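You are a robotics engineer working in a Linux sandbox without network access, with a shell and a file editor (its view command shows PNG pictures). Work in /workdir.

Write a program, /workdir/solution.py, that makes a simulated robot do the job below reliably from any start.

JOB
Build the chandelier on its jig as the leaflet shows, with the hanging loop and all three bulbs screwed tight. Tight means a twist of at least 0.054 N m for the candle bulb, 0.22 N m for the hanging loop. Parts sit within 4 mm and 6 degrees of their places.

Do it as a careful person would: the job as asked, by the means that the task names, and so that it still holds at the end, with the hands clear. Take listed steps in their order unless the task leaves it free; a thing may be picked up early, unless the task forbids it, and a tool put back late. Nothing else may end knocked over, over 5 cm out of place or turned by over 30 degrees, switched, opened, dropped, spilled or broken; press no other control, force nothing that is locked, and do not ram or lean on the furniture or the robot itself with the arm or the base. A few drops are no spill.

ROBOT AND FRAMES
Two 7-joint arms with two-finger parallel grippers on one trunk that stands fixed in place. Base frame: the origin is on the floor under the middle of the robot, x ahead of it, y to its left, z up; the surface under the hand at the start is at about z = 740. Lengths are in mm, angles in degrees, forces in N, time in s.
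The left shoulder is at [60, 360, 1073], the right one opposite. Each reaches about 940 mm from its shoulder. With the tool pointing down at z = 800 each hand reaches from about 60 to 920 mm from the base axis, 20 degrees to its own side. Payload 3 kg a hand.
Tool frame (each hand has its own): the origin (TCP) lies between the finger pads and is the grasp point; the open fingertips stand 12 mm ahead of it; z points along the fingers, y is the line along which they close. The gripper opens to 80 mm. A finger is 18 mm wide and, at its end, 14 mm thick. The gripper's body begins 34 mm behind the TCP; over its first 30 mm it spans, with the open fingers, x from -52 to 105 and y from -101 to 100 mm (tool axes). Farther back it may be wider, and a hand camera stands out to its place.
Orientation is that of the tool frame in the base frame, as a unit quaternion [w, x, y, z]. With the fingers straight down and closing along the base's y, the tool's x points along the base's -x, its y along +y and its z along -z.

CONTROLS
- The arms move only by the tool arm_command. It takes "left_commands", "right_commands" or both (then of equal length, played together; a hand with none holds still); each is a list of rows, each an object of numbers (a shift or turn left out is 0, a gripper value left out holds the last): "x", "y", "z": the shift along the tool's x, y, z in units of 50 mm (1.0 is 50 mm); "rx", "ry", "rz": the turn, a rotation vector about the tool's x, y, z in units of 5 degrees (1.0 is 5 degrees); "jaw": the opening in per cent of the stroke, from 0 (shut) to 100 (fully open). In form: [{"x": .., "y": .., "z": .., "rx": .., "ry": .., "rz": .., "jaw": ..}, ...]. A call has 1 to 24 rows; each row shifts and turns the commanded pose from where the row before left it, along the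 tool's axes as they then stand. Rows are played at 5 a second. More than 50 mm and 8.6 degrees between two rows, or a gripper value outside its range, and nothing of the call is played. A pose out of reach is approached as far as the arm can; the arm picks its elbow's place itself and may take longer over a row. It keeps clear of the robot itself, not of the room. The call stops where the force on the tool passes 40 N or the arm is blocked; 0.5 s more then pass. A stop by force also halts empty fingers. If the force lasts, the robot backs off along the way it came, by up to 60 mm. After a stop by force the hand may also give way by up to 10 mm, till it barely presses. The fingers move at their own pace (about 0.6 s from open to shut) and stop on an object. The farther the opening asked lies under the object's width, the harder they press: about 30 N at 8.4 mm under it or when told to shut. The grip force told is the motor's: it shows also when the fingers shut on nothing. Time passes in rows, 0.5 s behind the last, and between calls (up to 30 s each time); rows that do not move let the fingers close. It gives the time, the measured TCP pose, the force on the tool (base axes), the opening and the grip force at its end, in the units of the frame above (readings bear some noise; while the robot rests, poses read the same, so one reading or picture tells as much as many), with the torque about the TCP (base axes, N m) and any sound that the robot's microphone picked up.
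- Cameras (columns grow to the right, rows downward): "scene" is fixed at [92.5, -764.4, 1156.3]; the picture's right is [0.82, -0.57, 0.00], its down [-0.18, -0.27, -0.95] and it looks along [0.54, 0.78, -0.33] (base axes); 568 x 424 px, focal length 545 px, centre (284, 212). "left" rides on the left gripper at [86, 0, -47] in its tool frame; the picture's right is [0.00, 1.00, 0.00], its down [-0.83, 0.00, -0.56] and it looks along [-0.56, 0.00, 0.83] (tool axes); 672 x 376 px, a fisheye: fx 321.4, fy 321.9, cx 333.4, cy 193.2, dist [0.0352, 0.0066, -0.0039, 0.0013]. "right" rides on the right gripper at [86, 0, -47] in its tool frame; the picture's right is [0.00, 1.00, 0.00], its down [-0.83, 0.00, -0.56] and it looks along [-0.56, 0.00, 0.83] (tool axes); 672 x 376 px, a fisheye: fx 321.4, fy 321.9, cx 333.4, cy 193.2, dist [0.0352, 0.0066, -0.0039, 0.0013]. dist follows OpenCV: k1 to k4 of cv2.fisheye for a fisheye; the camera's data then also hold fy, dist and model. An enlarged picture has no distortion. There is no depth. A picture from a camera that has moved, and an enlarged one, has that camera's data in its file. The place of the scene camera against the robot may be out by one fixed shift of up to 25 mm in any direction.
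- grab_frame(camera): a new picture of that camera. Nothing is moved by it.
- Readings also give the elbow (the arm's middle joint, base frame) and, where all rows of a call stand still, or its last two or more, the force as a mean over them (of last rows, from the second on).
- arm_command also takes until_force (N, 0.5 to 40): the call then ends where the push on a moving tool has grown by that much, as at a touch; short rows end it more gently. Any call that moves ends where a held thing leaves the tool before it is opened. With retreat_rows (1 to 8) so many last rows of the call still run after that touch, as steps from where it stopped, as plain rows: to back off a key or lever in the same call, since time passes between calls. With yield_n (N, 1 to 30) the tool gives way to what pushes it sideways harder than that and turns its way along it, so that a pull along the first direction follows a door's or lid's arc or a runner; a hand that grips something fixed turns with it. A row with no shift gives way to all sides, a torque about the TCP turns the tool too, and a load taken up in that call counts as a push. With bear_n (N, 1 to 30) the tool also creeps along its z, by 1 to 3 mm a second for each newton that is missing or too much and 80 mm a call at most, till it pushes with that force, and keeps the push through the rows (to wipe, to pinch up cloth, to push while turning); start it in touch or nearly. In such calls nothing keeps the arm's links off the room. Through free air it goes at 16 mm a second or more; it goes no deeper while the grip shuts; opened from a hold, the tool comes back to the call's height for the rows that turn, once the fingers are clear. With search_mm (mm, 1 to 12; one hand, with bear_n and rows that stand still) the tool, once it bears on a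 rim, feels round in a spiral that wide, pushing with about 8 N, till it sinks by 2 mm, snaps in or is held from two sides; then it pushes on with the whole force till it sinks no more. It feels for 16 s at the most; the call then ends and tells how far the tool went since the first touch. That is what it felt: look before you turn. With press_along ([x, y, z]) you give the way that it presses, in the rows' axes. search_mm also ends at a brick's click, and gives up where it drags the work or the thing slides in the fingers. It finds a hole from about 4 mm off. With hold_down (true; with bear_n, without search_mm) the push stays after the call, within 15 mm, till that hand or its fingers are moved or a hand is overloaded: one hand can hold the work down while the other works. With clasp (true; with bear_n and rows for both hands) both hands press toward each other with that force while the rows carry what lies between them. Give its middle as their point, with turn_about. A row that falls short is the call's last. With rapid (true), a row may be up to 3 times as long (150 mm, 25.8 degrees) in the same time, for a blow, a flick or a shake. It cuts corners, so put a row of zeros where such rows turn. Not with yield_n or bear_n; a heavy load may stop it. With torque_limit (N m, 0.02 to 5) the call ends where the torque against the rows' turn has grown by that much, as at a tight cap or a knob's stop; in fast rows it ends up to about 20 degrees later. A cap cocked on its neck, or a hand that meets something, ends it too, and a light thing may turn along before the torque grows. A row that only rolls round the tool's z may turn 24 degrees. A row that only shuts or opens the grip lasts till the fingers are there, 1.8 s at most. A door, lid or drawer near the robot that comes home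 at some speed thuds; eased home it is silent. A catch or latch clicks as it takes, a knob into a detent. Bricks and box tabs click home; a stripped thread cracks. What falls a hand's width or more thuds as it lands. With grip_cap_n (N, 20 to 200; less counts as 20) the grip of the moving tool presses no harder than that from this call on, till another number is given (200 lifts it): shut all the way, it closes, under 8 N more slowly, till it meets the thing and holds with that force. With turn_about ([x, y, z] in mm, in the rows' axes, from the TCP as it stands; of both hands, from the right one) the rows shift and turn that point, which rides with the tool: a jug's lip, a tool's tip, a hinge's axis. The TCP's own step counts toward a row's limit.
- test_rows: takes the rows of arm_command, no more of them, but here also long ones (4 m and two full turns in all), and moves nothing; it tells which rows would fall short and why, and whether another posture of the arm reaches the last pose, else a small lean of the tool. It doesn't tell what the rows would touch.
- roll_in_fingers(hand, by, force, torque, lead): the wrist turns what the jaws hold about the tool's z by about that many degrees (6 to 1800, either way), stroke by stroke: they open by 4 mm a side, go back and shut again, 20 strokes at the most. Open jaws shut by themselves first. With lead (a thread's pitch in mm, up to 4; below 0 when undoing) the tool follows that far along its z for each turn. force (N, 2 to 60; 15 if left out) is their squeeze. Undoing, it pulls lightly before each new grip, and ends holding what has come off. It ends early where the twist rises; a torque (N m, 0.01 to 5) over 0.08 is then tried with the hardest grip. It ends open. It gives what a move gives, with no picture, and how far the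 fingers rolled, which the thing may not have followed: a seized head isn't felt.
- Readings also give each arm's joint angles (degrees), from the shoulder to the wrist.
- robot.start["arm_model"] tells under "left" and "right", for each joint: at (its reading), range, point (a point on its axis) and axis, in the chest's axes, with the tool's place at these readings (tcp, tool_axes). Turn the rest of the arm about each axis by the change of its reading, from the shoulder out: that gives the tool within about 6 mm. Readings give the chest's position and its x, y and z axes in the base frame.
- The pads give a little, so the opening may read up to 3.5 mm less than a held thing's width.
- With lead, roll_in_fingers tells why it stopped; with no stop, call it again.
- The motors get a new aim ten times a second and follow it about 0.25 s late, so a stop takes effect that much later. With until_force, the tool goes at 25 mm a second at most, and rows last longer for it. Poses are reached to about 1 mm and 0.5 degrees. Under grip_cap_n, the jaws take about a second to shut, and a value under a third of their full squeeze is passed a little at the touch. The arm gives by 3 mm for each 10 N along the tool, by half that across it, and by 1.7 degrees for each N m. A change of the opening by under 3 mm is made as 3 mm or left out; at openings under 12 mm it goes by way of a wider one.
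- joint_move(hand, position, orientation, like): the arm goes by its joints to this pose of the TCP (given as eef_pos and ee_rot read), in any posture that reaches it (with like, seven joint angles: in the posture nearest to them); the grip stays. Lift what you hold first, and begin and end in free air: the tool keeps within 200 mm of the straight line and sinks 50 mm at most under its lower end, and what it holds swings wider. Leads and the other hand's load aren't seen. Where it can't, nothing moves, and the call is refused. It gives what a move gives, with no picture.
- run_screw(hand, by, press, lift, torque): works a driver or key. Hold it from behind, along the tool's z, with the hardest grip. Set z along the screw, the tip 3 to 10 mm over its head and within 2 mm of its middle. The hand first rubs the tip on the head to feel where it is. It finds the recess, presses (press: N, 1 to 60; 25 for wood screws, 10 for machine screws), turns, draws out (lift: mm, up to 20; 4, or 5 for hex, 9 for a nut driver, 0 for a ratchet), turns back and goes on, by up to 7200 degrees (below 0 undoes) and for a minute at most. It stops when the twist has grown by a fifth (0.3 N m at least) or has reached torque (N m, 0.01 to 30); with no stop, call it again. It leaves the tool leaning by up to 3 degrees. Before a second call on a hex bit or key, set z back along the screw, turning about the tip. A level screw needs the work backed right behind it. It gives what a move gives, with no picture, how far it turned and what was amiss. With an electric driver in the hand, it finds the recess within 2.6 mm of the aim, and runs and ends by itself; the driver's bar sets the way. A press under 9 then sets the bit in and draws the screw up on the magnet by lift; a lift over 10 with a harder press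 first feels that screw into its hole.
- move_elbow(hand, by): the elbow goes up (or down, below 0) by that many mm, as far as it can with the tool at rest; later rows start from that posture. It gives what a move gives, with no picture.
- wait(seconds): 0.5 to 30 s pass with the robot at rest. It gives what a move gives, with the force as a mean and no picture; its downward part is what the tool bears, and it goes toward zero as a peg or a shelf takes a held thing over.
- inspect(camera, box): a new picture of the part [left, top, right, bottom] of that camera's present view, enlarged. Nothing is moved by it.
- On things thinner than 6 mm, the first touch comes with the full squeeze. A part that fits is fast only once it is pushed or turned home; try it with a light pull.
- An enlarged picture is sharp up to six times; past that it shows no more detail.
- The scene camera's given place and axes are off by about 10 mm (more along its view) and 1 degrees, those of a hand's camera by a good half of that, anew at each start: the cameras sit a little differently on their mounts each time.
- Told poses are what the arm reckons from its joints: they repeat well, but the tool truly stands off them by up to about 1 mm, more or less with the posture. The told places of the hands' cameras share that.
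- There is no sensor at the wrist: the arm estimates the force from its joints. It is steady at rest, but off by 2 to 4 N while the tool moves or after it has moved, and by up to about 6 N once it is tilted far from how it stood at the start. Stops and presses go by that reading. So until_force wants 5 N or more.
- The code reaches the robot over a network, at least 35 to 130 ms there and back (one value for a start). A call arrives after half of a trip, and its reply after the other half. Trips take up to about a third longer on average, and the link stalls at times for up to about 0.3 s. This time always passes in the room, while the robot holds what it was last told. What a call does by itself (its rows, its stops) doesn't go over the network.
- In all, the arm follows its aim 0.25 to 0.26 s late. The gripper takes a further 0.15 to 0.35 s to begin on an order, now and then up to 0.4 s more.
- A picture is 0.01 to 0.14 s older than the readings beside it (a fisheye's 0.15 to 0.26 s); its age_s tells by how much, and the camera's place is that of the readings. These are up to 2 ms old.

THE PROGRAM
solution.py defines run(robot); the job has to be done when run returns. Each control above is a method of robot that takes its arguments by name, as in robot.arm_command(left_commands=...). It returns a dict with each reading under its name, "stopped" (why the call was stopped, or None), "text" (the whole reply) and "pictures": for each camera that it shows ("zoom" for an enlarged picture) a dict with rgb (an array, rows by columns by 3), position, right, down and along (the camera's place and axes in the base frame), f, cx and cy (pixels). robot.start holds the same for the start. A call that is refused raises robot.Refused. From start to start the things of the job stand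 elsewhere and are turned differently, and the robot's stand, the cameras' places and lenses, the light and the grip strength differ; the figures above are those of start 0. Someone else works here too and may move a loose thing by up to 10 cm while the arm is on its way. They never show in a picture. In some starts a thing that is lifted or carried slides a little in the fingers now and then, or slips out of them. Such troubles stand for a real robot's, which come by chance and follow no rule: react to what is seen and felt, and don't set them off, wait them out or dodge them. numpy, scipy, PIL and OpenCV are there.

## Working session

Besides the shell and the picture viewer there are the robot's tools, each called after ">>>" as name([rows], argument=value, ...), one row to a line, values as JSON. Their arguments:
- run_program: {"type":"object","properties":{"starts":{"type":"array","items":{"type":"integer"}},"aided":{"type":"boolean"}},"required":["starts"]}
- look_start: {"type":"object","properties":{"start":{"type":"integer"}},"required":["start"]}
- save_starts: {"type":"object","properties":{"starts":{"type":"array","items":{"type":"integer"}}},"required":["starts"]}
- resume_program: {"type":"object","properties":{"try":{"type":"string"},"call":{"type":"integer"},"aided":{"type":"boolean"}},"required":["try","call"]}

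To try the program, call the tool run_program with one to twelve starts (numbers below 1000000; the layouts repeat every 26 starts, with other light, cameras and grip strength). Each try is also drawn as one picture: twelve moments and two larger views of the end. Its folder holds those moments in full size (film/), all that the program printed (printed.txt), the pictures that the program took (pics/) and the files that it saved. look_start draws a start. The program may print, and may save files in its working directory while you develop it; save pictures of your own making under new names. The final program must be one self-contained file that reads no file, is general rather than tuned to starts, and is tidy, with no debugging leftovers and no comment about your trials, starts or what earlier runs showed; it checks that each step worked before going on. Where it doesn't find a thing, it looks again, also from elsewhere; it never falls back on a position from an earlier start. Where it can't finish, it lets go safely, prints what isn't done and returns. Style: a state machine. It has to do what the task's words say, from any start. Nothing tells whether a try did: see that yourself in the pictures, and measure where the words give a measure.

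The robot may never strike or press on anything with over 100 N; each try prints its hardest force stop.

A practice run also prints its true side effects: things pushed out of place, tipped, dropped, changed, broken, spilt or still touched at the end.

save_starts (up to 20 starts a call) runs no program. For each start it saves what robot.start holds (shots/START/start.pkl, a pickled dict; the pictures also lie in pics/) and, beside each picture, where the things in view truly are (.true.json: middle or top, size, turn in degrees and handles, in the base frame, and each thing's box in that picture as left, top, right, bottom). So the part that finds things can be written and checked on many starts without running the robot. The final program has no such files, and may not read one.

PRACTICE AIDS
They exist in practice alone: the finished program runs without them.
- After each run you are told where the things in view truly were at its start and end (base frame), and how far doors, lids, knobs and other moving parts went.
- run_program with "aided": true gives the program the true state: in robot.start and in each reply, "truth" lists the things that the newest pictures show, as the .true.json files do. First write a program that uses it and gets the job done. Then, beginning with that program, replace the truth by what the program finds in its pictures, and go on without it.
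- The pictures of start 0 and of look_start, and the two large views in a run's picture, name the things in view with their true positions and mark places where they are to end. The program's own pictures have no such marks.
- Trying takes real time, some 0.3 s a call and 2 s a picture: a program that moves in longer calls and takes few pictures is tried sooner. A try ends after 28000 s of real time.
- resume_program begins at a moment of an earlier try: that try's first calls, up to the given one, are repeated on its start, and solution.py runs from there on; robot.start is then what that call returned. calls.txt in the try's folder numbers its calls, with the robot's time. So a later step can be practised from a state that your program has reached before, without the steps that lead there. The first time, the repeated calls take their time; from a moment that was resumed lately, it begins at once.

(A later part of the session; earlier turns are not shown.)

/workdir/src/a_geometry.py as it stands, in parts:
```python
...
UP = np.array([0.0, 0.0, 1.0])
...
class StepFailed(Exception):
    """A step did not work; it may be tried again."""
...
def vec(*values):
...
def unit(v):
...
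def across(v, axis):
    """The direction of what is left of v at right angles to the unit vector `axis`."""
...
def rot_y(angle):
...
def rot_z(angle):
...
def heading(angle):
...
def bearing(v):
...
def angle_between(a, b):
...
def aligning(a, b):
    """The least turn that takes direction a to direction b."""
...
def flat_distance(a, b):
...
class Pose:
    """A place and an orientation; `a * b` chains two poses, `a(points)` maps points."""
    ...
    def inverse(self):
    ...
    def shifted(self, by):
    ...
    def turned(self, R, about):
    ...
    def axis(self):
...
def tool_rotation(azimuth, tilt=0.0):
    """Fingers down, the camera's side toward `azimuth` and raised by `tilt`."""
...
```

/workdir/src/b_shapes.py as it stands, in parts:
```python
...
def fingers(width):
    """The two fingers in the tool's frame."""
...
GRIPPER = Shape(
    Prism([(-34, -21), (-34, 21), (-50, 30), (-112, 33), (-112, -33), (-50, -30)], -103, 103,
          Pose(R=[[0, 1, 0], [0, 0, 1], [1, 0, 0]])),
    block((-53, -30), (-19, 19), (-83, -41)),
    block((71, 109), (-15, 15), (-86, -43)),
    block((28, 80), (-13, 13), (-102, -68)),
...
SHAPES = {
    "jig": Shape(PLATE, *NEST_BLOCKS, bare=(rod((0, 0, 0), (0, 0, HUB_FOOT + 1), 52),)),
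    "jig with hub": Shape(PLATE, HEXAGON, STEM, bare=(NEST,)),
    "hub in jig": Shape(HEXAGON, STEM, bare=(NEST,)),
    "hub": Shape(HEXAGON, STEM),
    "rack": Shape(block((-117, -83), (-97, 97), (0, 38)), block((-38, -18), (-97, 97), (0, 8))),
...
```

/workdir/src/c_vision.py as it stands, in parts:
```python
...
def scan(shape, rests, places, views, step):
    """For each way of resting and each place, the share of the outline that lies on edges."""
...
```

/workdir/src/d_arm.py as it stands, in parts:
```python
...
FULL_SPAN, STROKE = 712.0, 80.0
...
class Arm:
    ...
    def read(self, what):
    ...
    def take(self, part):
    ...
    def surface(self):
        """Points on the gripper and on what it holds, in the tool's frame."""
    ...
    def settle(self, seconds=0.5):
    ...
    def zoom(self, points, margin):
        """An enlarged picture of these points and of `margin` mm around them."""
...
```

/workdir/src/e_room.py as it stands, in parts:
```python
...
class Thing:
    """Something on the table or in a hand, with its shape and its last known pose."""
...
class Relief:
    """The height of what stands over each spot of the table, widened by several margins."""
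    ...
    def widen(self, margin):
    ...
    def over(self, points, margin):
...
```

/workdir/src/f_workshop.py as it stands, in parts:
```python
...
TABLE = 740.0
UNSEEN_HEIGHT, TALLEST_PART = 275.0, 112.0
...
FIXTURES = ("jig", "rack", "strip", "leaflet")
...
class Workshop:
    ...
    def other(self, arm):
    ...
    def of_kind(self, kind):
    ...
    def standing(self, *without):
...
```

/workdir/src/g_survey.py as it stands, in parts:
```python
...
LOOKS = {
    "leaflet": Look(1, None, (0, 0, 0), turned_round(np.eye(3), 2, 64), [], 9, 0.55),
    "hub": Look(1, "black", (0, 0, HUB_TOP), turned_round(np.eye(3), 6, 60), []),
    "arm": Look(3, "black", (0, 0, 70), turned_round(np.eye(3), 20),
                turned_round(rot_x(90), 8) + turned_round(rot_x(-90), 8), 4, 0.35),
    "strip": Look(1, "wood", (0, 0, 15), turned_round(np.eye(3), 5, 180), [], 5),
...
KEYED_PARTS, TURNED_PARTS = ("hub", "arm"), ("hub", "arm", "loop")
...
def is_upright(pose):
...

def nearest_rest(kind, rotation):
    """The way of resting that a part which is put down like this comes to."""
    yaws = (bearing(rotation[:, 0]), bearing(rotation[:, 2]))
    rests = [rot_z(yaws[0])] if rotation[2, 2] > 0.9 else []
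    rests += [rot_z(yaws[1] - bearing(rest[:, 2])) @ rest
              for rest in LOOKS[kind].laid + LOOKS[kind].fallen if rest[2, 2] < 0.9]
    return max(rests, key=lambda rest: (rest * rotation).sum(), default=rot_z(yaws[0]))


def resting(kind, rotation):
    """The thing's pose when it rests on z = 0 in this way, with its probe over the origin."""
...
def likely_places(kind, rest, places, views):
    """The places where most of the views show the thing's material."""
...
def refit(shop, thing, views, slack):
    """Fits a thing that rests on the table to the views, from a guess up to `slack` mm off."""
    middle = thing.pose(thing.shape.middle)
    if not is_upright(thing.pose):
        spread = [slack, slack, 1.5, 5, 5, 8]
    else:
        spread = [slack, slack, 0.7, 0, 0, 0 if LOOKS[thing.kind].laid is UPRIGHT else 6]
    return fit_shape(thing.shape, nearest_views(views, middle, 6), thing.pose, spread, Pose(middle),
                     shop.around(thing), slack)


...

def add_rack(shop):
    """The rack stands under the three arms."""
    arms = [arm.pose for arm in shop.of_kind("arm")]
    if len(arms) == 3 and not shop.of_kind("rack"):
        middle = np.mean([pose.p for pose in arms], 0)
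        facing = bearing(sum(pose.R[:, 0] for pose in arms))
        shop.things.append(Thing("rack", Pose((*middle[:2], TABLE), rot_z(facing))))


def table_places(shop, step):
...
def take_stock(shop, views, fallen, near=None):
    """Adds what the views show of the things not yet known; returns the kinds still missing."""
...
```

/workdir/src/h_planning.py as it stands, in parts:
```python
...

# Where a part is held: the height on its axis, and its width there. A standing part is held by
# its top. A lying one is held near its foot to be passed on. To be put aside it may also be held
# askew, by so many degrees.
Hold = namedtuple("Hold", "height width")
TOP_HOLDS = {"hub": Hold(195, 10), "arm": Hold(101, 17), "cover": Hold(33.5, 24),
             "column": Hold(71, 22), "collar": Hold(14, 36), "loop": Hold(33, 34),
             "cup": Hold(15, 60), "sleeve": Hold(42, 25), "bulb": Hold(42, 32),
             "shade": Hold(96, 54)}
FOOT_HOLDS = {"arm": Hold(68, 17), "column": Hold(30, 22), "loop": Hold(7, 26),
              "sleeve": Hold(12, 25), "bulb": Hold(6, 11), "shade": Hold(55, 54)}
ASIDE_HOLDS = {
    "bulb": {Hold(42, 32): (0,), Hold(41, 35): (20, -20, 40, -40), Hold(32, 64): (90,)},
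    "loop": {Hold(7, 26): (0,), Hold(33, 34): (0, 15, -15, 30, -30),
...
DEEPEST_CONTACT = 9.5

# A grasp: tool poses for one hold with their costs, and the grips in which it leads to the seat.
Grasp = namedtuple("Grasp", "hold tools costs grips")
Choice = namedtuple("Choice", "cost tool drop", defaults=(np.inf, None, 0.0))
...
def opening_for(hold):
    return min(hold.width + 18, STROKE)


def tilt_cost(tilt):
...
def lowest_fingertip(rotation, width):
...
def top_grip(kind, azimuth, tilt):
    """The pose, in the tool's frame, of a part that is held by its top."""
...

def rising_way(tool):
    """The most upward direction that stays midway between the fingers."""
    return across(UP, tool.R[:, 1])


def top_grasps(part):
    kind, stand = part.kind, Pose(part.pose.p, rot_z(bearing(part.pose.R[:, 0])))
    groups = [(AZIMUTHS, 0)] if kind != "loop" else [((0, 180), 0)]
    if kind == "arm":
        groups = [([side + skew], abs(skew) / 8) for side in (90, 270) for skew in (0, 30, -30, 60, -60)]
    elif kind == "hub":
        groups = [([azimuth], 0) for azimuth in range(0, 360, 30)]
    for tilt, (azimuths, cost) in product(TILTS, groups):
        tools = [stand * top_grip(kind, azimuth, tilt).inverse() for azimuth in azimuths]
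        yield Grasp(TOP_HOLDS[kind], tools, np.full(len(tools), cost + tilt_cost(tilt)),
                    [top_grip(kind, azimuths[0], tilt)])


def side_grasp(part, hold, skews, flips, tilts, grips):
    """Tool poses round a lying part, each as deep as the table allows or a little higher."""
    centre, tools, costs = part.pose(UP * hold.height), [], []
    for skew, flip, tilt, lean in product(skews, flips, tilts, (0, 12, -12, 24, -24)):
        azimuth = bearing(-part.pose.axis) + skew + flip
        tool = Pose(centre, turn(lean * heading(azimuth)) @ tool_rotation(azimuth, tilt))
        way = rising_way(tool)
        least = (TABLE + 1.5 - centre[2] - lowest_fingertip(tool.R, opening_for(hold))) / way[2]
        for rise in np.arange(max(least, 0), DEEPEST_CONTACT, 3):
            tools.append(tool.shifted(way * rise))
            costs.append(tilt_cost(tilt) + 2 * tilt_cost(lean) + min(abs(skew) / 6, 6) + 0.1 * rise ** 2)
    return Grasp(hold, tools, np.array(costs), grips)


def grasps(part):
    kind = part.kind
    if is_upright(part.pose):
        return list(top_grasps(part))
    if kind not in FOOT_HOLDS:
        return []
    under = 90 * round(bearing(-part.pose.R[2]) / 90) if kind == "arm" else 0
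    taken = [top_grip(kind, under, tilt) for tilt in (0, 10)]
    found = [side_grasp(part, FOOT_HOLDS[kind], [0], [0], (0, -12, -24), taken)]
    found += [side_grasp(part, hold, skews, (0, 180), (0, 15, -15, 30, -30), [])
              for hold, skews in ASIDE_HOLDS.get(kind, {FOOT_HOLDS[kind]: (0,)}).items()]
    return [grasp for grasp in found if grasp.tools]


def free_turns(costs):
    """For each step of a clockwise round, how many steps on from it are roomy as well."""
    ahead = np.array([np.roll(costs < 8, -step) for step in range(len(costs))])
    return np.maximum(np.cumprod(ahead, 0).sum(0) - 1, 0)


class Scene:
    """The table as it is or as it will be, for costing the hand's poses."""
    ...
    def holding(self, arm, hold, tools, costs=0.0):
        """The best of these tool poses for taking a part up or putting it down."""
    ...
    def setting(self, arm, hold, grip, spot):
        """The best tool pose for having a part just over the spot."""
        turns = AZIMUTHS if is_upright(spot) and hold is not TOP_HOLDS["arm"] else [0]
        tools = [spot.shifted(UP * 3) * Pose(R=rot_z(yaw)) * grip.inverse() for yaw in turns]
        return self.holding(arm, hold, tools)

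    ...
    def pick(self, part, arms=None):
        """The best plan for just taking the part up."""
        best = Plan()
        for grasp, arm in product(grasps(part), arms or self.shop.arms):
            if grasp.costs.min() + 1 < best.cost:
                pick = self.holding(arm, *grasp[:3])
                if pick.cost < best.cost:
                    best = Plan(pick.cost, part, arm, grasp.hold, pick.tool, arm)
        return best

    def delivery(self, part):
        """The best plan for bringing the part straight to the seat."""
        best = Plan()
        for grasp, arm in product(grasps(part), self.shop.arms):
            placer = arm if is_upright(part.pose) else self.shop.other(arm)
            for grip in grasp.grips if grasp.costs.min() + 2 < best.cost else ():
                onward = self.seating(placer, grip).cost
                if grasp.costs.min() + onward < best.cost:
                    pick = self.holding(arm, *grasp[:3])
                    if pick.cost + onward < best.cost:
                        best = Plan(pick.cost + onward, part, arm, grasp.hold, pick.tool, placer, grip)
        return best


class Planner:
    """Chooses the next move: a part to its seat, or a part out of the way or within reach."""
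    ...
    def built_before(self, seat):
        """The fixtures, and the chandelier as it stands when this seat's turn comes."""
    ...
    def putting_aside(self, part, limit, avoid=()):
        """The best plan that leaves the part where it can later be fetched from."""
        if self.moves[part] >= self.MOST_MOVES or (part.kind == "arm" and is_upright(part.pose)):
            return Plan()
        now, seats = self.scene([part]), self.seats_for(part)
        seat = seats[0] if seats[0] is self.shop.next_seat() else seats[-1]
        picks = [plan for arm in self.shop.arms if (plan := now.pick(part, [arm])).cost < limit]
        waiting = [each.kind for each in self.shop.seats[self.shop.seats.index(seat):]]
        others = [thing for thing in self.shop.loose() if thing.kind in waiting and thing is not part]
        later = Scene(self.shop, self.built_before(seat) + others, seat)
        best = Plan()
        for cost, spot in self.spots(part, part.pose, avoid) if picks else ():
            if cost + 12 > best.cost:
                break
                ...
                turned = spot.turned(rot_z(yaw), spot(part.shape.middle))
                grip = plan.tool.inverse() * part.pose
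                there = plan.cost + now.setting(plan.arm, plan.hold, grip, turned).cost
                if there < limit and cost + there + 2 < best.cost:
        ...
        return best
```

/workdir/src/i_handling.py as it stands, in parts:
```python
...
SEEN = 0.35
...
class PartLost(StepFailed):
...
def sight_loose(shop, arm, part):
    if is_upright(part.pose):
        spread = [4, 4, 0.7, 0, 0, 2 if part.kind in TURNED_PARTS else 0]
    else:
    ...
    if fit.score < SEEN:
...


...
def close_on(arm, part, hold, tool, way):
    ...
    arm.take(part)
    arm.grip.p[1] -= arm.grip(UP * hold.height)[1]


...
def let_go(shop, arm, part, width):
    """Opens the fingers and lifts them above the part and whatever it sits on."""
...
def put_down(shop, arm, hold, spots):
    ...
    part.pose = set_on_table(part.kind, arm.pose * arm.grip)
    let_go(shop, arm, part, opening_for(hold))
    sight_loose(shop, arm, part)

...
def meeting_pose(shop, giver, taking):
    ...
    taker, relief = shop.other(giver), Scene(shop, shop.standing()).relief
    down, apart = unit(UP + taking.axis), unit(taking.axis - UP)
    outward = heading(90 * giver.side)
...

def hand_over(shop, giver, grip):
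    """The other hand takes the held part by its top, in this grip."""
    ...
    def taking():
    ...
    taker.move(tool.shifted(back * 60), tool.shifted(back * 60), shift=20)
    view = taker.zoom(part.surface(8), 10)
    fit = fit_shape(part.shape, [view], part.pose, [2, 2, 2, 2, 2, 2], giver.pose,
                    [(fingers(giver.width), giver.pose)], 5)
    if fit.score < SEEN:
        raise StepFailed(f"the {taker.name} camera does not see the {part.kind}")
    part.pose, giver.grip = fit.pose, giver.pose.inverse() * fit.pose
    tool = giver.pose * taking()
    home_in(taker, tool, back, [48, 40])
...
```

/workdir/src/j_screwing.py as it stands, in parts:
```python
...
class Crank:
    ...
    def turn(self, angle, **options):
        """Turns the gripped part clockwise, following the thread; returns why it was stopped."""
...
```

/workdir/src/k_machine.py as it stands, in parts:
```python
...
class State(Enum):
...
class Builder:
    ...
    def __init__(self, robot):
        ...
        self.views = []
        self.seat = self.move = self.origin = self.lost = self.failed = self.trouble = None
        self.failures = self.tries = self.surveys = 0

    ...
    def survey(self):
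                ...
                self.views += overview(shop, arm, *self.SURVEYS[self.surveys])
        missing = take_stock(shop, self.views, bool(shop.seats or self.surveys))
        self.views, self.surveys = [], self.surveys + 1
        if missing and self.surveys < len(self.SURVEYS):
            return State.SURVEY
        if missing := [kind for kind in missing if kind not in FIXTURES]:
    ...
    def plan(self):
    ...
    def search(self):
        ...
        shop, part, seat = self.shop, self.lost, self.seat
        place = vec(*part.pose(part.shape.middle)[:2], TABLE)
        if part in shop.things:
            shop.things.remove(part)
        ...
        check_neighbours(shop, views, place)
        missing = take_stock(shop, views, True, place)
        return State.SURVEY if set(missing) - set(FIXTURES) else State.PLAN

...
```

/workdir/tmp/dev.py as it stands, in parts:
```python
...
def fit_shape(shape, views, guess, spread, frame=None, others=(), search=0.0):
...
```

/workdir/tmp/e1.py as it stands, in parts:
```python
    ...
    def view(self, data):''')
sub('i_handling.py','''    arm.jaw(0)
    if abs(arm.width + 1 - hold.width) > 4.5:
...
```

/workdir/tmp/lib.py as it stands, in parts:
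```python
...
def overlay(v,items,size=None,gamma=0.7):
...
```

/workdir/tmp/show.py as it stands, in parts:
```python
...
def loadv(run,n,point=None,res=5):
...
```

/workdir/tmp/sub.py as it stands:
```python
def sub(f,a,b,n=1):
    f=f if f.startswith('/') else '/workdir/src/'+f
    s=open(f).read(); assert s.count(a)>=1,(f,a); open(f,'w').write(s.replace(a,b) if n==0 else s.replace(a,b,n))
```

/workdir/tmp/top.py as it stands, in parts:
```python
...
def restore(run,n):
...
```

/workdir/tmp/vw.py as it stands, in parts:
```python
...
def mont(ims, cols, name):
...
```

```bash
cd /workdir/tmp && cat > ../src/g_tumble.py <<'E'
# ---------------------------------------------------------------------------------------------
# Finding a part that has fallen: it may lie anyhow, on the table or on other things
# ---------------------------------------------------------------------------------------------

TWO_WAY_PARTS = ("column", "collar", "sleeve", "shade")
SPINS = {"arm": range(0, 360, 15), "loop": range(0, 180, 30)}


def underside(points):
    """The lowest of the points over each small patch of the table."""
    points = points[np.argsort(points[:, 2])]
    return points[np.unique(np.round(points[:, :2] / 6) @ (1, 1000), return_index=True)[1]]


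def ways_to_lie(kind, relief, places):
    """Yields poses about a part's centre, each with the places at which the part may rest so.

    It may rest where no further tilt would let its centre sink.
    """
    points, centre = SHAPES[kind].surface(7), SHAPES[kind].surface(2.5).mean(0)
    ground = np.maximum(relief.widen(2.5) - 1.5, TABLE)
    cells, seen = relief.cells(places), set()
    spins, pitches = SPINS.get(kind, [0]), np.arange(0, 181, 7.5)

    def heights(pose):
        under = underside(pose(points))
        offsets = relief.cells(places[0] + under) - cells[0]
        below = ground.take(offsets[:, None] + cells, mode="clip")
        return (below - under[:, 2:].astype(np.float32)).max(0)

    for yaw in range(0, 360, 10):
        poses = [Pose(R=rot_z(yaw) @ rot_y(pitch) @ rot_z(spin)) * Pose(-centre)
                 for spin, pitch in product(spins, pitches)]
        levels = np.reshape([heights(pose) for pose in poses], (len(spins), len(pitches), -1))
        lowest = ndimage.minimum_filter(levels, (3, 3, 1), mode=("wrap", "nearest", "nearest"))
        for pose, level, least in zip(poses, *(a.reshape(len(poses), -1) for a in (levels, lowest))):
            key = tuple(np.round(pose.R if kind in SPINS else pose.axis, 2).ravel())
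            if key not in seen and (level == least).any():
                seen.add(key)
                yield pose, np.c_[places[:, :2], level][level == least]


def find_fallen(shop, kind, views, origin, reach):
    """The part, if the views show it within reach of the place over which it was lost."""
    look, guesses = LOOKS[kind], []
    places = table_places(shop, 4)
    places = places[np.linalg.norm(places - origin, axis=1) < reach]
    clouds = [thing.surface(2.5) for thing in shop.standing()]
    for ceiling in (45, UNSEEN_HEIGHT):
        relief = Relief(TABLE, [cloud[cloud[:, 2] < TABLE + ceiling] for cloud in clouds])
        for pose, spots in ways_to_lie(kind, relief, places):
            if not SHAPES[kind].clear:
                spots = likely_places(kind, pose, spots, views)
            if len(spots):
                scores = scan(SHAPES[kind], [pose], spots, views, 4)[0]
                guesses.append((scores.max(), pose.shifted(spots[scores.argmax()])))
        guesses.sort(key=lambda guess: -guess[0])
        fits = [refit(shop, Thing(kind, pose), views, 4) for _, pose in guesses[:25]]
        fits = [fit for fit in fits if fit.score > look.sure and is_new(shop, kind, fit.pose)]
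        if fits:
            return Thing(kind, top_first(kind, max(fits, key=lambda fit: fit.score).pose, origin))
    return None


def is_new(shop, kind, pose):
    """Whether a part in this pose would be none of the things that are known."""
    probe = pose(LOOKS[kind].probe)
    return all(np.linalg.norm(probe - thing.pose(LOOKS[thing.kind].probe)) > 20
               for thing in shop.standing())


def top_first(kind, pose, origin):
    """A part that looks alike from both ends has toppled with its top away from where it fell."""
    middle = pose(SHAPES[kind].middle)
    if kind in TWO_WAY_PARTS and pose.axis @ (unit((middle - origin) * (1, 1, 0)) + 2 * UP) < 0:
        return pose.turned(turn(180 * pose.R[:, 0]), middle)
    return pose
E
cat > e2.py <<'E'
from sub import sub
sub('g_survey.py','''def nearest_rest(''','''def stands_level(pose):
    return pose.axis[2] > 0.9995


def nearest_rest(''')
sub('g_survey.py','''    if not is_upright(thing.pose):
        spread = [slack, slack, 1.5, 5, 5, 8]''','''    if not stands_level(thing.pose):
        spread = [slack, slack, 1.5, 5, 5, 8]''')
sub('i_handling.py','''    if is_upright(part.pose):
        spread = [4, 4, 0.7''','''    if stands_level(part.pose):
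        spread = [4, 4, 0.7''')
E
python3 e2.py; cat > q21.py <<'E'
from top import *
from show import loadv
s=restore('039_59',1341)
sh=min(s.of_kind('shade'),key=lambda t:flat_distance(t.pose.p,(510,-238))); s.things.remove(sh)
V=[loadv('039_start59',n) for n in (1363,1369,1376,1381)]
_r=refit
import lib
def refit2(*a):
    f=_r(*a); print(a[1].pose(a[1].shape.middle),f.pose(a[1].shape.middle),f.pose.axis,'%.2f'%f.score); return f
lib.refit=refit2
t=time.time()
T=find_fallen(s,'shade',V,vec(509,-238,740),200)
print(time.time()-t, T and (T.pose(T.shape.middle),T.pose.axis))
mont([overlay(v,[(T.shape,T.pose)] if T else []) for v in V],2,'a.png')
E
python3 q21.py
```

```text
[ 544.92 -300.3   782.52] [ 544.36 -299.97  782.43] [ 0.13 -0.99  0.02] 0.59
[ 544.92 -300.3   782.52] [ 544.37 -299.97  782.46] [-0.13  0.99 -0.02] 0.59
[ 445.01 -204.39  825.18] [ 443.99 -204.97  825.12] [-0.06  0.13 -0.99] 0.28
[ 445.01 -204.39  825.18] [ 444.44 -206.78  825.07] [ 0.06 -0.13  0.99] 0.28
[ 444.97 -204.41  824.49] [ 445.09 -206.18  824.33] [ 0.04 -0.15  0.99] 0.28
[ 444.97 -204.41  824.49] [ 445.22 -205.94  824.36] [-0.03  0.15 -0.99] 0.28
[ 444.99 -204.41  825.04] [ 445.92 -205.06  825.11] [ 0.12 -0.12  0.99] 0.26
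[ 444.99 -204.41  825.04] [ 445.46 -204.19  825.16] [-0.09  0.13 -0.99] 0.25
[ 540.92 -300.3   782.52] [ 543.55 -300.1   782.7 ] [ 0.11 -0.99  0.03] 0.57
[ 540.92 -300.3   782.52] [ 543.69 -300.06  782.68] [-0.11  0.99 -0.02] 0.57
[ 444.95 -208.41  823.37] [ 445.74 -208.43  823.22] [-0.11  0.42 -0.9 ] 0.30
[ 444.95 -208.41  823.37] [ 447.16 -207.35  823.28] [ 0.11 -0.41  0.91] 0.23
[ 445.05 -208.3   825.22] [ 445.09 -208.21  825.2 ] [-0. -0.  1.] 0.24
[ 444.95 -204.42  824.28] [ 444.96 -206.44  824.17] [ 0.04 -0.18  0.98] 0.29
[ 444.95 -204.42  824.28] [ 444.86 -206.45  824.07] [-0.02  0.17 -0.99] 0.29
[ 444.92 -204.42  823.73] [ 442.86 -205.05  823.74] [-0.04 -0.17  0.98] 0.33
[ 444.92 -204.42  823.73] [ 442.92 -205.02  823.83] [ 0.05  0.17 -0.98] 0.34
[ 444.81 -208.34  823.69] [ 444.59 -208.18  823.63] [ 0.13  0.04 -0.99] 0.27
[ 444.81 -208.34  823.69] [ 444.58 -208.1   823.68] [-0.13 -0.05  0.99] 0.26
[ 448.8  -188.3   825.33] [ 447.19 -190.27  825.4 ] [ 0.01 -0.01 -1.  ] 0.23
[ 444.8  -208.3   824.31] [ 444.47 -208.37  824.31] [-0.13 -0.02  0.99] 0.27
[ 444.8  -208.3   824.31] [ 444.31 -208.34  824.29] [ 0.13  0.03 -0.99] 0.27
[ 492.91 -112.4   834.92] [ 493.76 -112.2   835.16] [ 0.08  0.62 -0.78] 0.31
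[ 492.91 -112.4   834.92] [ 493.68 -112.14  835.05] [-0.08 -0.62  0.78] 0.32
[ 448.9  -216.18  800.08] [ 449.11 -213.5   799.69] [ 0.03 -0.28 -0.96] 0.24Traceback (most recent call last):
  File "/workdir/tmp/q21.py", line 12, in <module>
    T=find_fallen(s,'shade',V,vec(509,-238,740),200)
  File "<string>", line 1535, in find_fallen
  File "<string>", line 1544, in is_new
  File "<string>", line 1544, in <genexpr>
KeyError: 'jig'
```

```bash
cd /workdir/tmp && cat > e3.py <<'E'
from sub import sub
sub('g_tumble.py','''               for thing in shop.standing())''','''               for thing in shop.standing() if thing.kind not in FIXTURES)''')
sub('g_tumble.py','''        guesses.sort(key=lambda guess: -guess[0])
        fits = [refit(shop, Thing(kind, pose), views, 4) for _, pose in guesses[:25]]
''','''        fits = [refit(shop, Thing(kind, pose), views, 4) for pose in islice(varied(guesses), 30)]
''')
sub('g_tumble.py','''def is_new(''','''def varied(guesses):
    """Yields the poses of scored guesses, best first, but only a few for any one place."""
    counts = Counter()
    for _, pose in sorted(guesses, key=lambda guess: -guess[0]):
        patch = tuple(pose.p // 30)
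        counts[patch] += 1
        if counts[patch] < 4:
            yield pose


def is_new(''')
E
python3 e3.py; python3 q21.py | tail -1
```

```text
36.13770771026611 (array([ 544.36, -299.97,  782.43]), array([ 0.13, -0.99,  0.02]))
```

View /workdir/tmp/a.png

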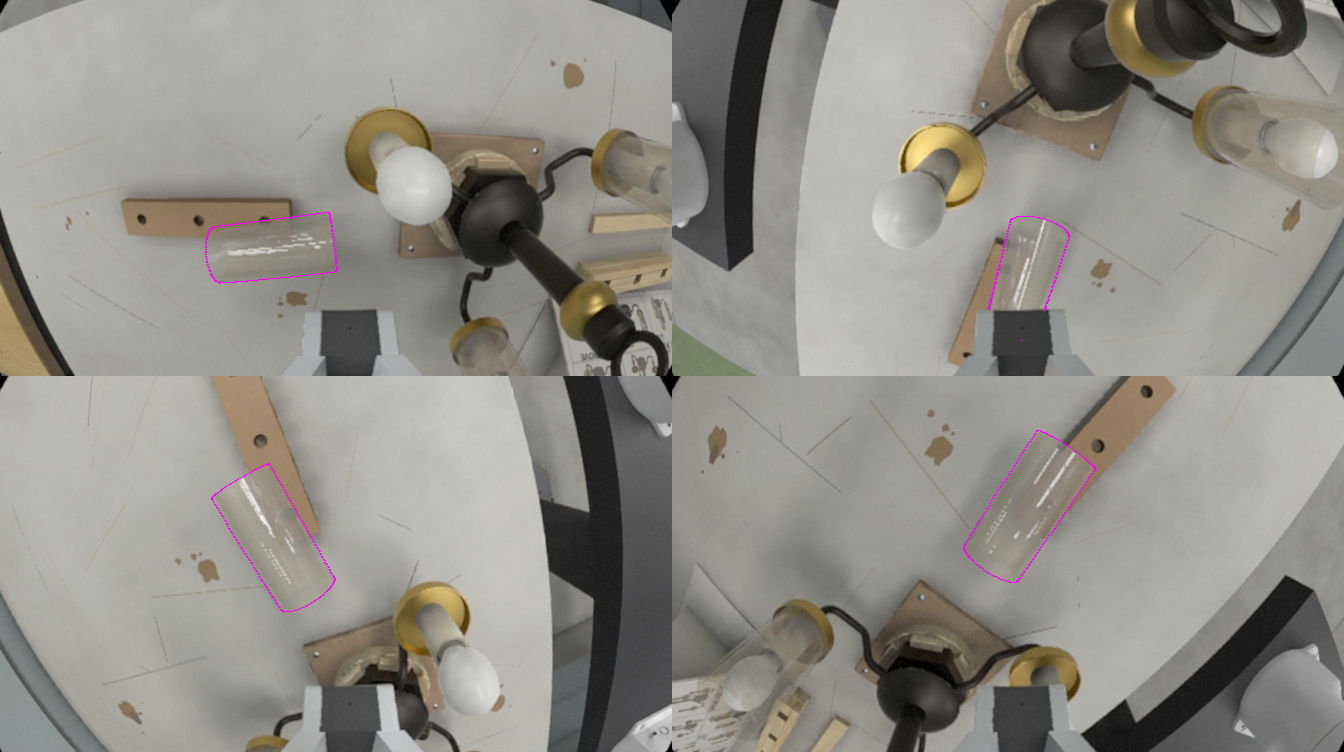

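```bash
cd /workdir/tmp && cat > e4.py <<'E'
from sub import sub
sub('g_survey.py','''            add_rack(shop)
            shop.arms[0].settle()
''','''            add_rack(shop)
            shop.arms[0].settle()
''')
sub('k_machine.py','''        missing = take_stock(shop, self.views, bool(shop.seats or self.surveys))
''','''        missing = take_stock(shop, self.views, bool(shop.seats or self.surveys))
        if shop.seats:
            missing = take_fallen(shop, self.views, missing, self.lost_at, 450)
''')
sub('k_machine.py','''        place = vec(*part.pose(part.shape.middle)[:2], TABLE)
''','''        self.lost_at = place = vec(*part.pose(part.shape.middle)[:2], TABLE)
''')
sub('k_machine.py','''        missing = take_stock(shop, views, True, place)
        return State.SURVEY if set(missing) - set(FIXTURES) else State.PLAN''','''        missing = take_fallen(shop, views, take_stock(shop, views, True, place), place, 200)
        return State.SURVEY if missing else State.PLAN''')
sub('k_machine.py','''        self.seat = self.move = self.origin = self.lost = self.failed = self.trouble = None
''','''        self.seat = self.move = self.origin = self.failed = self.trouble = None
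        self.lost = self.lost_at = None
''')
open('../src/g_tumble.py','a').write('''

def take_fallen(shop, views, missing, origin, reach):
    """Adds the missing parts that lie in odd ways; returns the kinds of parts still missing."""
    left = []
    for kind in missing:
        if kind not in FIXTURES:
            found = find_fallen(shop, kind, views, origin, reach)
            shop.things += [found] if found else []
            left += [kind] if len(shop.of_kind(kind)) < LOOKS[kind].count else []
    return left
''')
sub('h_planning.py','''    kind, stand = part.kind, Pose(part.pose.p, rot_z(bearing(part.pose.R[:, 0])))
''','''    kind = part.kind
''')
sub('h_planning.py','''[stand * top_grip(''','''[part.pose * top_grip(''')
E
python3 e4.py; cat > q22.py <<'E'
from top import *
import lib
s=restore('039_58',200) if False else None
f=sorted(glob.glob('/workdir/runs/039_start58/st0*.pkl'))[0]
s=restore('039_58',int(f[-8:-4]))
P=Planner(s); rng=np.random.default_rng(1)
J=s.jig.pose.p
for kind,lying in [('arm',1),('cover',0),('column',1),('collar',0),('loop',1),('cup',0),('sleeve',1),('bulb',1),('shade',1)]:
    if len(sys.argv)>1 and kind not in sys.argv[1:]: continue
    seat=[x for x in s.seats if x.kind==kind][-1]
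    built=[t for t in P.built_before(seat) if t.kind not in('rack','strip')]
    sc=Scene(s,built); low=Relief(TABLE,[c[c[:,2]<TABLE+40] for c in (t.surface(2.5) for t in built)])
    out=[]; t0=time.time()
    for r in (105,125,145,170,200,230):
        ok=n=0
        for _ in range(200):
            R=rot_z(rng.uniform(0,360))@(LOOKS[kind].fallen[0] if lying and kind not in('loop','bulb') else LOOKS[kind].laid[0])
            T=Thing(kind,resting(kind,R).shifted(J+r*heading(rng.uniform(0,360))))
            if low.over(T.surface(4),2.5).max()>TABLE: continue
            n+=1; ok+=sc.pick(T).cost<120
            if n==14: break
        out.append('%d/%d'%(ok,n))
    print(kind,out,'%.0fs'%(time.time()-t0),flush=True)
E
(python3 q22.py arm cover column collar loop > o1.txt &  python3 q22.py cup sleeve bulb shade > o2.txt; wait); cat o1.txt o2.txt
```

```text
arm ['8/14', '10/14', '13/14', '11/14', '14/14', '13/14'] 1s
cover ['0/0', '14/14', '13/14', '14/14', '13/14', '13/14'] 2s
column ['0/14', '5/14', '6/14', '10/14', '11/14', '13/14'] 1s
collar ['7/14', '11/14', '13/14', '14/14', '13/14', '10/14'] 3s
loop ['9/14', '14/14', '10/14', '14/14', '14/14', '11/14'] 5s
cup ['10/14', '8/14', '12/14', '12/14', '14/14', '14/14'] 3s
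sleeve ['2/14', '1/14', '3/14', '4/14', '10/14', '14/14'] 1s
bulb ['11/14', '12/14', '12/14', '13/14', '14/14', '14/14'] 6s
shade ['3/3', '11/14', '7/14', '9/14', '12/14', '13/14'] 3s
```

```bash
cd /workdir/tmp && cat > e5.py <<'E'
from sub import sub
sub('h_planning.py','''# Where a part is held: the height on its axis, and its width there. A standing part is held by
# its top. A lying one is held near its foot to be passed on. To be put aside it may also be held
# askew, by so many degrees.
Hold = namedtuple("Hold", "height width")
''','''# Where a part is held: the height on its axis, its width there, and how far off the hand's middle
# it lies before the fingers shut. A standing part is held by its top. A lying one is held near
# its foot to be passed on. To be put aside it may also be held askew, by so many degrees.
Hold = namedtuple("Hold", "height width aside", defaults=(0,))
''')
sub('h_planning.py','''ASIDE_HOLDS = {
''','''ASKEW = (0, 25, -25)
ASIDE_HOLDS = {
    "arm": {Hold(68, 17): (0,), Hold(30, 8): (0,)},
    "column": {Hold(height, 22): ASKEW for height in (15, 37, 60)},
    "collar": {Hold(12, 36): (0,), Hold(12, 24): (90,)},
    "sleeve": {Hold(12, 25): ASKEW, Hold(39, 25): ASKEW, Hold(25, 51): (90,)},
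    "shade": {Hold(height, 54): (0,) for height in (30, 55, 80)},
''')
sub('h_planning.py','''# A grasp: tool poses for one hold with their costs, and the grips in which it leads to the seat.
Grasp = namedtuple("Grasp", "hold tools costs grips")''','''# A grasp: tool poses for one hold with their costs, the grips in which it leads to the seat, and
# whether those are the other hand's.
Grasp = namedtuple("Grasp", "hold tools costs grips passed_on", defaults=((), False))''')
sub('h_planning.py','''    return min(hold.width + 18, STROKE)''','''    return min(hold.width + 18 + 2 * hold.aside, STROKE)''')
s=open('../src/h_planning.py').read()
i,j=s.index('def side_grasp'),s.index('def free_turns')
s=s[:i]+'''def side_grasp(part, hold, skews, flips, tilts):
    """Tool poses round a lying part, each as deep as the table allows or a little higher."""
    centre, tools, costs = part.pose(UP * hold.height), [], []
    leans = (0,) if hold.aside else (0, 12, -12, 24, -24)
    for skew, flip, tilt, lean, aside in product(skews, flips, tilts, leans, {hold.aside, -hold.aside}):
        azimuth = bearing(-part.pose.axis) + skew + flip
        tool = Pose(centre, turn(lean * heading(azimuth)) @ tool_rotation(azimuth, tilt))
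        way = rising_way(tool)
        least = (TABLE + 1.5 - centre[2] - lowest_fingertip(tool.R, opening_for(hold))) / way[2]
        for rise in np.arange(max(least, 0), DEEPEST_CONTACT, 3):
            tools.append(tool.shifted(way * rise + aside * tool.R[:, 1]))
            costs.append(tilt_cost(tilt) + 2 * tilt_cost(lean) + min(abs(skew) / 6, 6)
                         + 0.1 * rise ** 2 + 0.6 * hold.aside)
    return Grasp(hold, tools, np.array(costs))


def side_grasps(part):
    kind = part.kind
    if kind in FOOT_HOLDS:
        under = 90 * round(bearing(-part.pose.R[2]) / 90) if kind == "arm" else 0
        grasp = side_grasp(part, FOOT_HOLDS[kind], [0], [0], (0, -12, -24))
        yield grasp._replace(grips=[top_grip(kind, under, tilt) for tilt in (0, 10)], passed_on=True)
    else:
        grasp = side_grasp(part, Hold(12, 36), [0], [0], [40])
        yield grasp._replace(grips=[tool.inverse() * part.pose for tool in grasp.tools[:1]])
    for hold, skews in ASIDE_HOLDS[kind].items():
        for aside in {0, max(0, (STROKE - 18 - hold.width) / 2)}:
            yield side_grasp(part, hold._replace(aside=aside), skews, (0, 180), (0, 15, -15, 30, -25, 40))


@lru_cache(maxsize=40)
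def grasps(kind, pose):
    lying = kind in ASIDE_HOLDS and not is_upright(pose)
    return [grasp for grasp in (side_grasps if lying else top_grasps)(Thing(kind, pose)) if grasp.tools]


'''+s[j:]
s=s.replace('product(grasps(part), ','product(grasps(part.kind, part.pose), ')
open('../src/h_planning.py','w').write(s)
sub('h_planning.py','''placer = arm if is_upright(part.pose) else self.shop.other(arm)''','''placer = self.shop.other(arm) if grasp.passed_on else arm''')
sub('h_planning.py','''hold is not TOP_HOLDS["arm"] else [0]
        tools = [spot.shifted(UP * 3) * Pose(R=rot_z(yaw)) * grip.inverse() for yaw in turns]
        return self.holding(arm, hold, tools)''','''hold != TOP_HOLDS["arm"] else [0]
        tools = [spot.shifted(UP * 3) * Pose(R=rot_z(yaw)) * grip.inverse() for yaw in turns]
        return self.holding(arm, hold._replace(aside=0), tools)''')
sub('h_planning.py','''                grip = plan.tool.inverse() * part.pose
''','''                grip = settled(part.kind, plan.hold, plan.tool.inverse() * part.pose)
''')
sub('h_planning.py','''def rising_way(''','''def settled(kind, hold, grip):
    """The grip once the fingers have shut: they centre the part, and set a tube square to them."""
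    centre, closing = grip(UP * hold.height), vec(0, 1, 0)
    if kind in TWO_WAY_PARTS and abs(grip.axis @ closing) < 0.6:
        grip = grip.turned(aligning(grip.axis, across(grip.axis, closing)), centre)
    return grip.shifted(-closing * centre[1])


def rising_way(''')
sub('i_handling.py','''    arm.grip.p[1] -= arm.grip(UP * hold.height)[1]
''','''    arm.grip = settled(part.kind, hold, arm.grip)
''')
sub('i_handling.py','''    let_go(shop, arm, part, opening_for(hold))
    sight_loose''','''    let_go(shop, arm, part, opening_for(hold._replace(aside=0)))
    sight_loose''')
# hand-over
sub('i_handling.py','''    down, apart = unit(''','''    if cKDTree(GRIPPER.surface(11)).query(taking(GRIPPER.surface(11)))[0].min() < 9:
        raise StepFailed("the hands would touch each other")
    down, apart = unit(''')
sub('i_handling.py','''    view = taker.zoom(part.surface(8), 10)
    fit = fit_shape(part.shape, [view], part.pose, [2, 2, 2, 2, 2, 2], giver.pose,
                    [(fingers(giver.width), giver.pose)], 5)
    if fit.score < SEEN:
        raise StepFailed(f"the {taker.name} camera does not see the {part.kind}")
    part.pose, giver.grip = fit.pose, giver.pose.inverse() * fit.pose
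''','''    sight_offered(giver, taker)
    if angle_between(back, part.pose.axis) > 10:
        raise StepFailed(f"the {part.kind} has swung round in the fingers")
''')
sub('i_handling.py','''def hand_over(''','''def sight_offered(giver, taker):
    """Measures the part in one hand with the other's camera; it may have swung in the fingers."""
    part, fits = giver.load, []
    view = taker.zoom(part.surface(8), 22)
    for swing in (0, 12, -12, 24, -24, 36, -36):
        guess = part.pose.turned(turn(swing * giver.pose.R[:, 1]), giver.pose.p)
        fits.append(fit_shape(part.shape, [view], guess, [2, 2, 2, 2, 4, 2], giver.pose,
                              [(fingers(giver.width), giver.pose)], 5))
        if fits[-1].score > 0.6:
            break
    fit = max(fits, key=lambda fit: fit.score)
    if fit.score < SEEN:
        raise StepFailed(f"the {taker.name} camera does not see the {part.kind}")
    part.pose, giver.grip = fit.pose, giver.pose.inverse() * fit.pose


def hand_over(''')
E
python3 e5.py; (python3 q22.py arm cover column collar loop > o1.txt &  python3 q22.py cup sleeve bulb shade > o2.txt; wait); cat o1.txt o2.txt
cat > q23.py <<'E'
from top import *
for kind in FOOT_HOLDS:
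    T=Thing(kind,resting(kind,(LOOKS[kind].fallen if kind not in('loop','bulb') else LOOKS[kind].laid)[0]).shifted(vec(500,0,740)))
    g=grasps(kind,T.pose)[0]; out=[]
    for tool in g.tools:
        for grip in g.grips:
            gg=tool.inverse()*T.pose
            roll=0 if kind in TURNED_PARTS else bearing(gg.R[2])
            tk=gg*Pose(R=rot_z(roll))*grip.inverse()
            out.append(cKDTree(GRIPPER.surface(11)).query(tk(GRIPPER.surface(11)))[0].min())
    print(kind,np.round(out))
E
python3 q23.py
```

```text
arm ['10/14', '12/14', '13/14', '12/14', '14/14', '14/14'] 3s
cover ['0/0', '14/14', '13/14', '14/14', '13/14', '13/14'] 1s
column ['10/14', '13/14', '12/14', '13/14', '14/14', '13/14'] 9s
collar ['7/14', '11/14', '13/14', '14/14', '13/14', '10/14'] 3s
loop ['9/14', '14/14', '14/14', '14/14', '14/14', '11/14'] 8s
cup ['10/14', '8/14', '12/14', '12/14', '14/14', '14/14'] 3s
sleeve ['3/14', '9/14', '7/14', '11/14', '13/14', '14/14'] 10s
bulb ['11/14', '12/14', '12/14', '13/14', '14/14', '14/14'] 9s
shade ['3/3', '14/14', '11/14', '11/14', '13/14', '13/14'] 10s
arm [21. 12. 21. 12. 21. 11. 21. 12. 21. 12. 31. 22. 31. 21. 31. 21. 31. 21. 31. 21. 43. 33. 44. 33. 45. 34.]
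column [29. 20. 29. 19. 29. 19. 39. 29. 39. 29. 52. 41. 52. 41.]
loop [28. 19. 30. 19. 31. 20. 33. 21. 30. 19. 31. 20. 30. 19. 31. 20. 42. 31. 43. 32. 45. 34. 47. 35. 44. 33. 44. 33. 56. 45. 58. 47. 60. 48. 59. 47. 59. 47.]
sleeve [18.  9. 18.  9. 18.  8. 18.  8. 18.  8. 28. 19. 28. 18. 29. 18. 40. 30. 41. 30.]
bulb [28. 19. 28. 19. 28. 20. 29. 19. 27. 19. 28. 19. 28. 19. 28. 19. 27. 19. 28. 19. 28. 19. 28. 19. 27. 18. 27. 19. 27. 18. 27. 19. 38. 29. 39. 29. 40. 29. 41. 30. 38. 28. 39. 28.
 40. 29. 38. 28. 39. 28. 40. 29. 39. 28. 39. 28. 51. 41. 52. 41. 53. 42. 54. 43. 52. 41. 52. 41. 54. 42. 52. 41. 52. 41. 54. 42. 53. 42. 53. 42.]
shade [29. 19. 29. 20. 29. 19. 29. 19. 29. 19. 29. 20. 29. 19. 29. 19. 29. 19. 29. 20. 29. 19. 29. 19. 29. 19. 29. 19. 29. 19. 29. 19. 39. 30. 39. 29. 39. 29. 39. 29. 39. 30. 39. 29.
 39. 29. 39. 29. 39. 30. 39. 29. 39. 29. 39. 29. 39. 29. 39. 29. 51. 40. 51. 41. 52. 41. 52. 41. 51. 40. 51. 41. 52. 41. 52. 41. 51. 40. 51. 41. 52. 41. 52. 41. 53. 41. 53. 41.]
```

```bash
cd /workdir; ls; wc -l src/*; cat build.py
```

```text
build.py
pics
runs
shots
solution.py
src
start0
tmp
   133 src/a_geometry.py
   224 src/b_shapes.py
   259 src/c_vision.py
   222 src/d_arm.py
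   118 src/e_room.py
   194 src/f_workshop.py
   144 src/g_calibration.py
   182 src/g_survey.py
    97 src/g_tumble.py
   320 src/h_planning.py
   286 src/i_handling.py
   177 src/j_screwing.py
   208 src/k_machine.py
  2564 total
import sys,glob
parts=[open(f).read().rstrip('\n')+'\n' for f in sorted(glob.glob('/workdir/src/*.py'))]
parts+=[open('/workdir/tmp/'+f).read() for f in sys.argv[1:]]
src='\n\n'.join(parts)
compile(src,'solution.py','exec')
open('/workdir/solution.py','w').write(src)
print(len(src.split('\n')),'lines')
```

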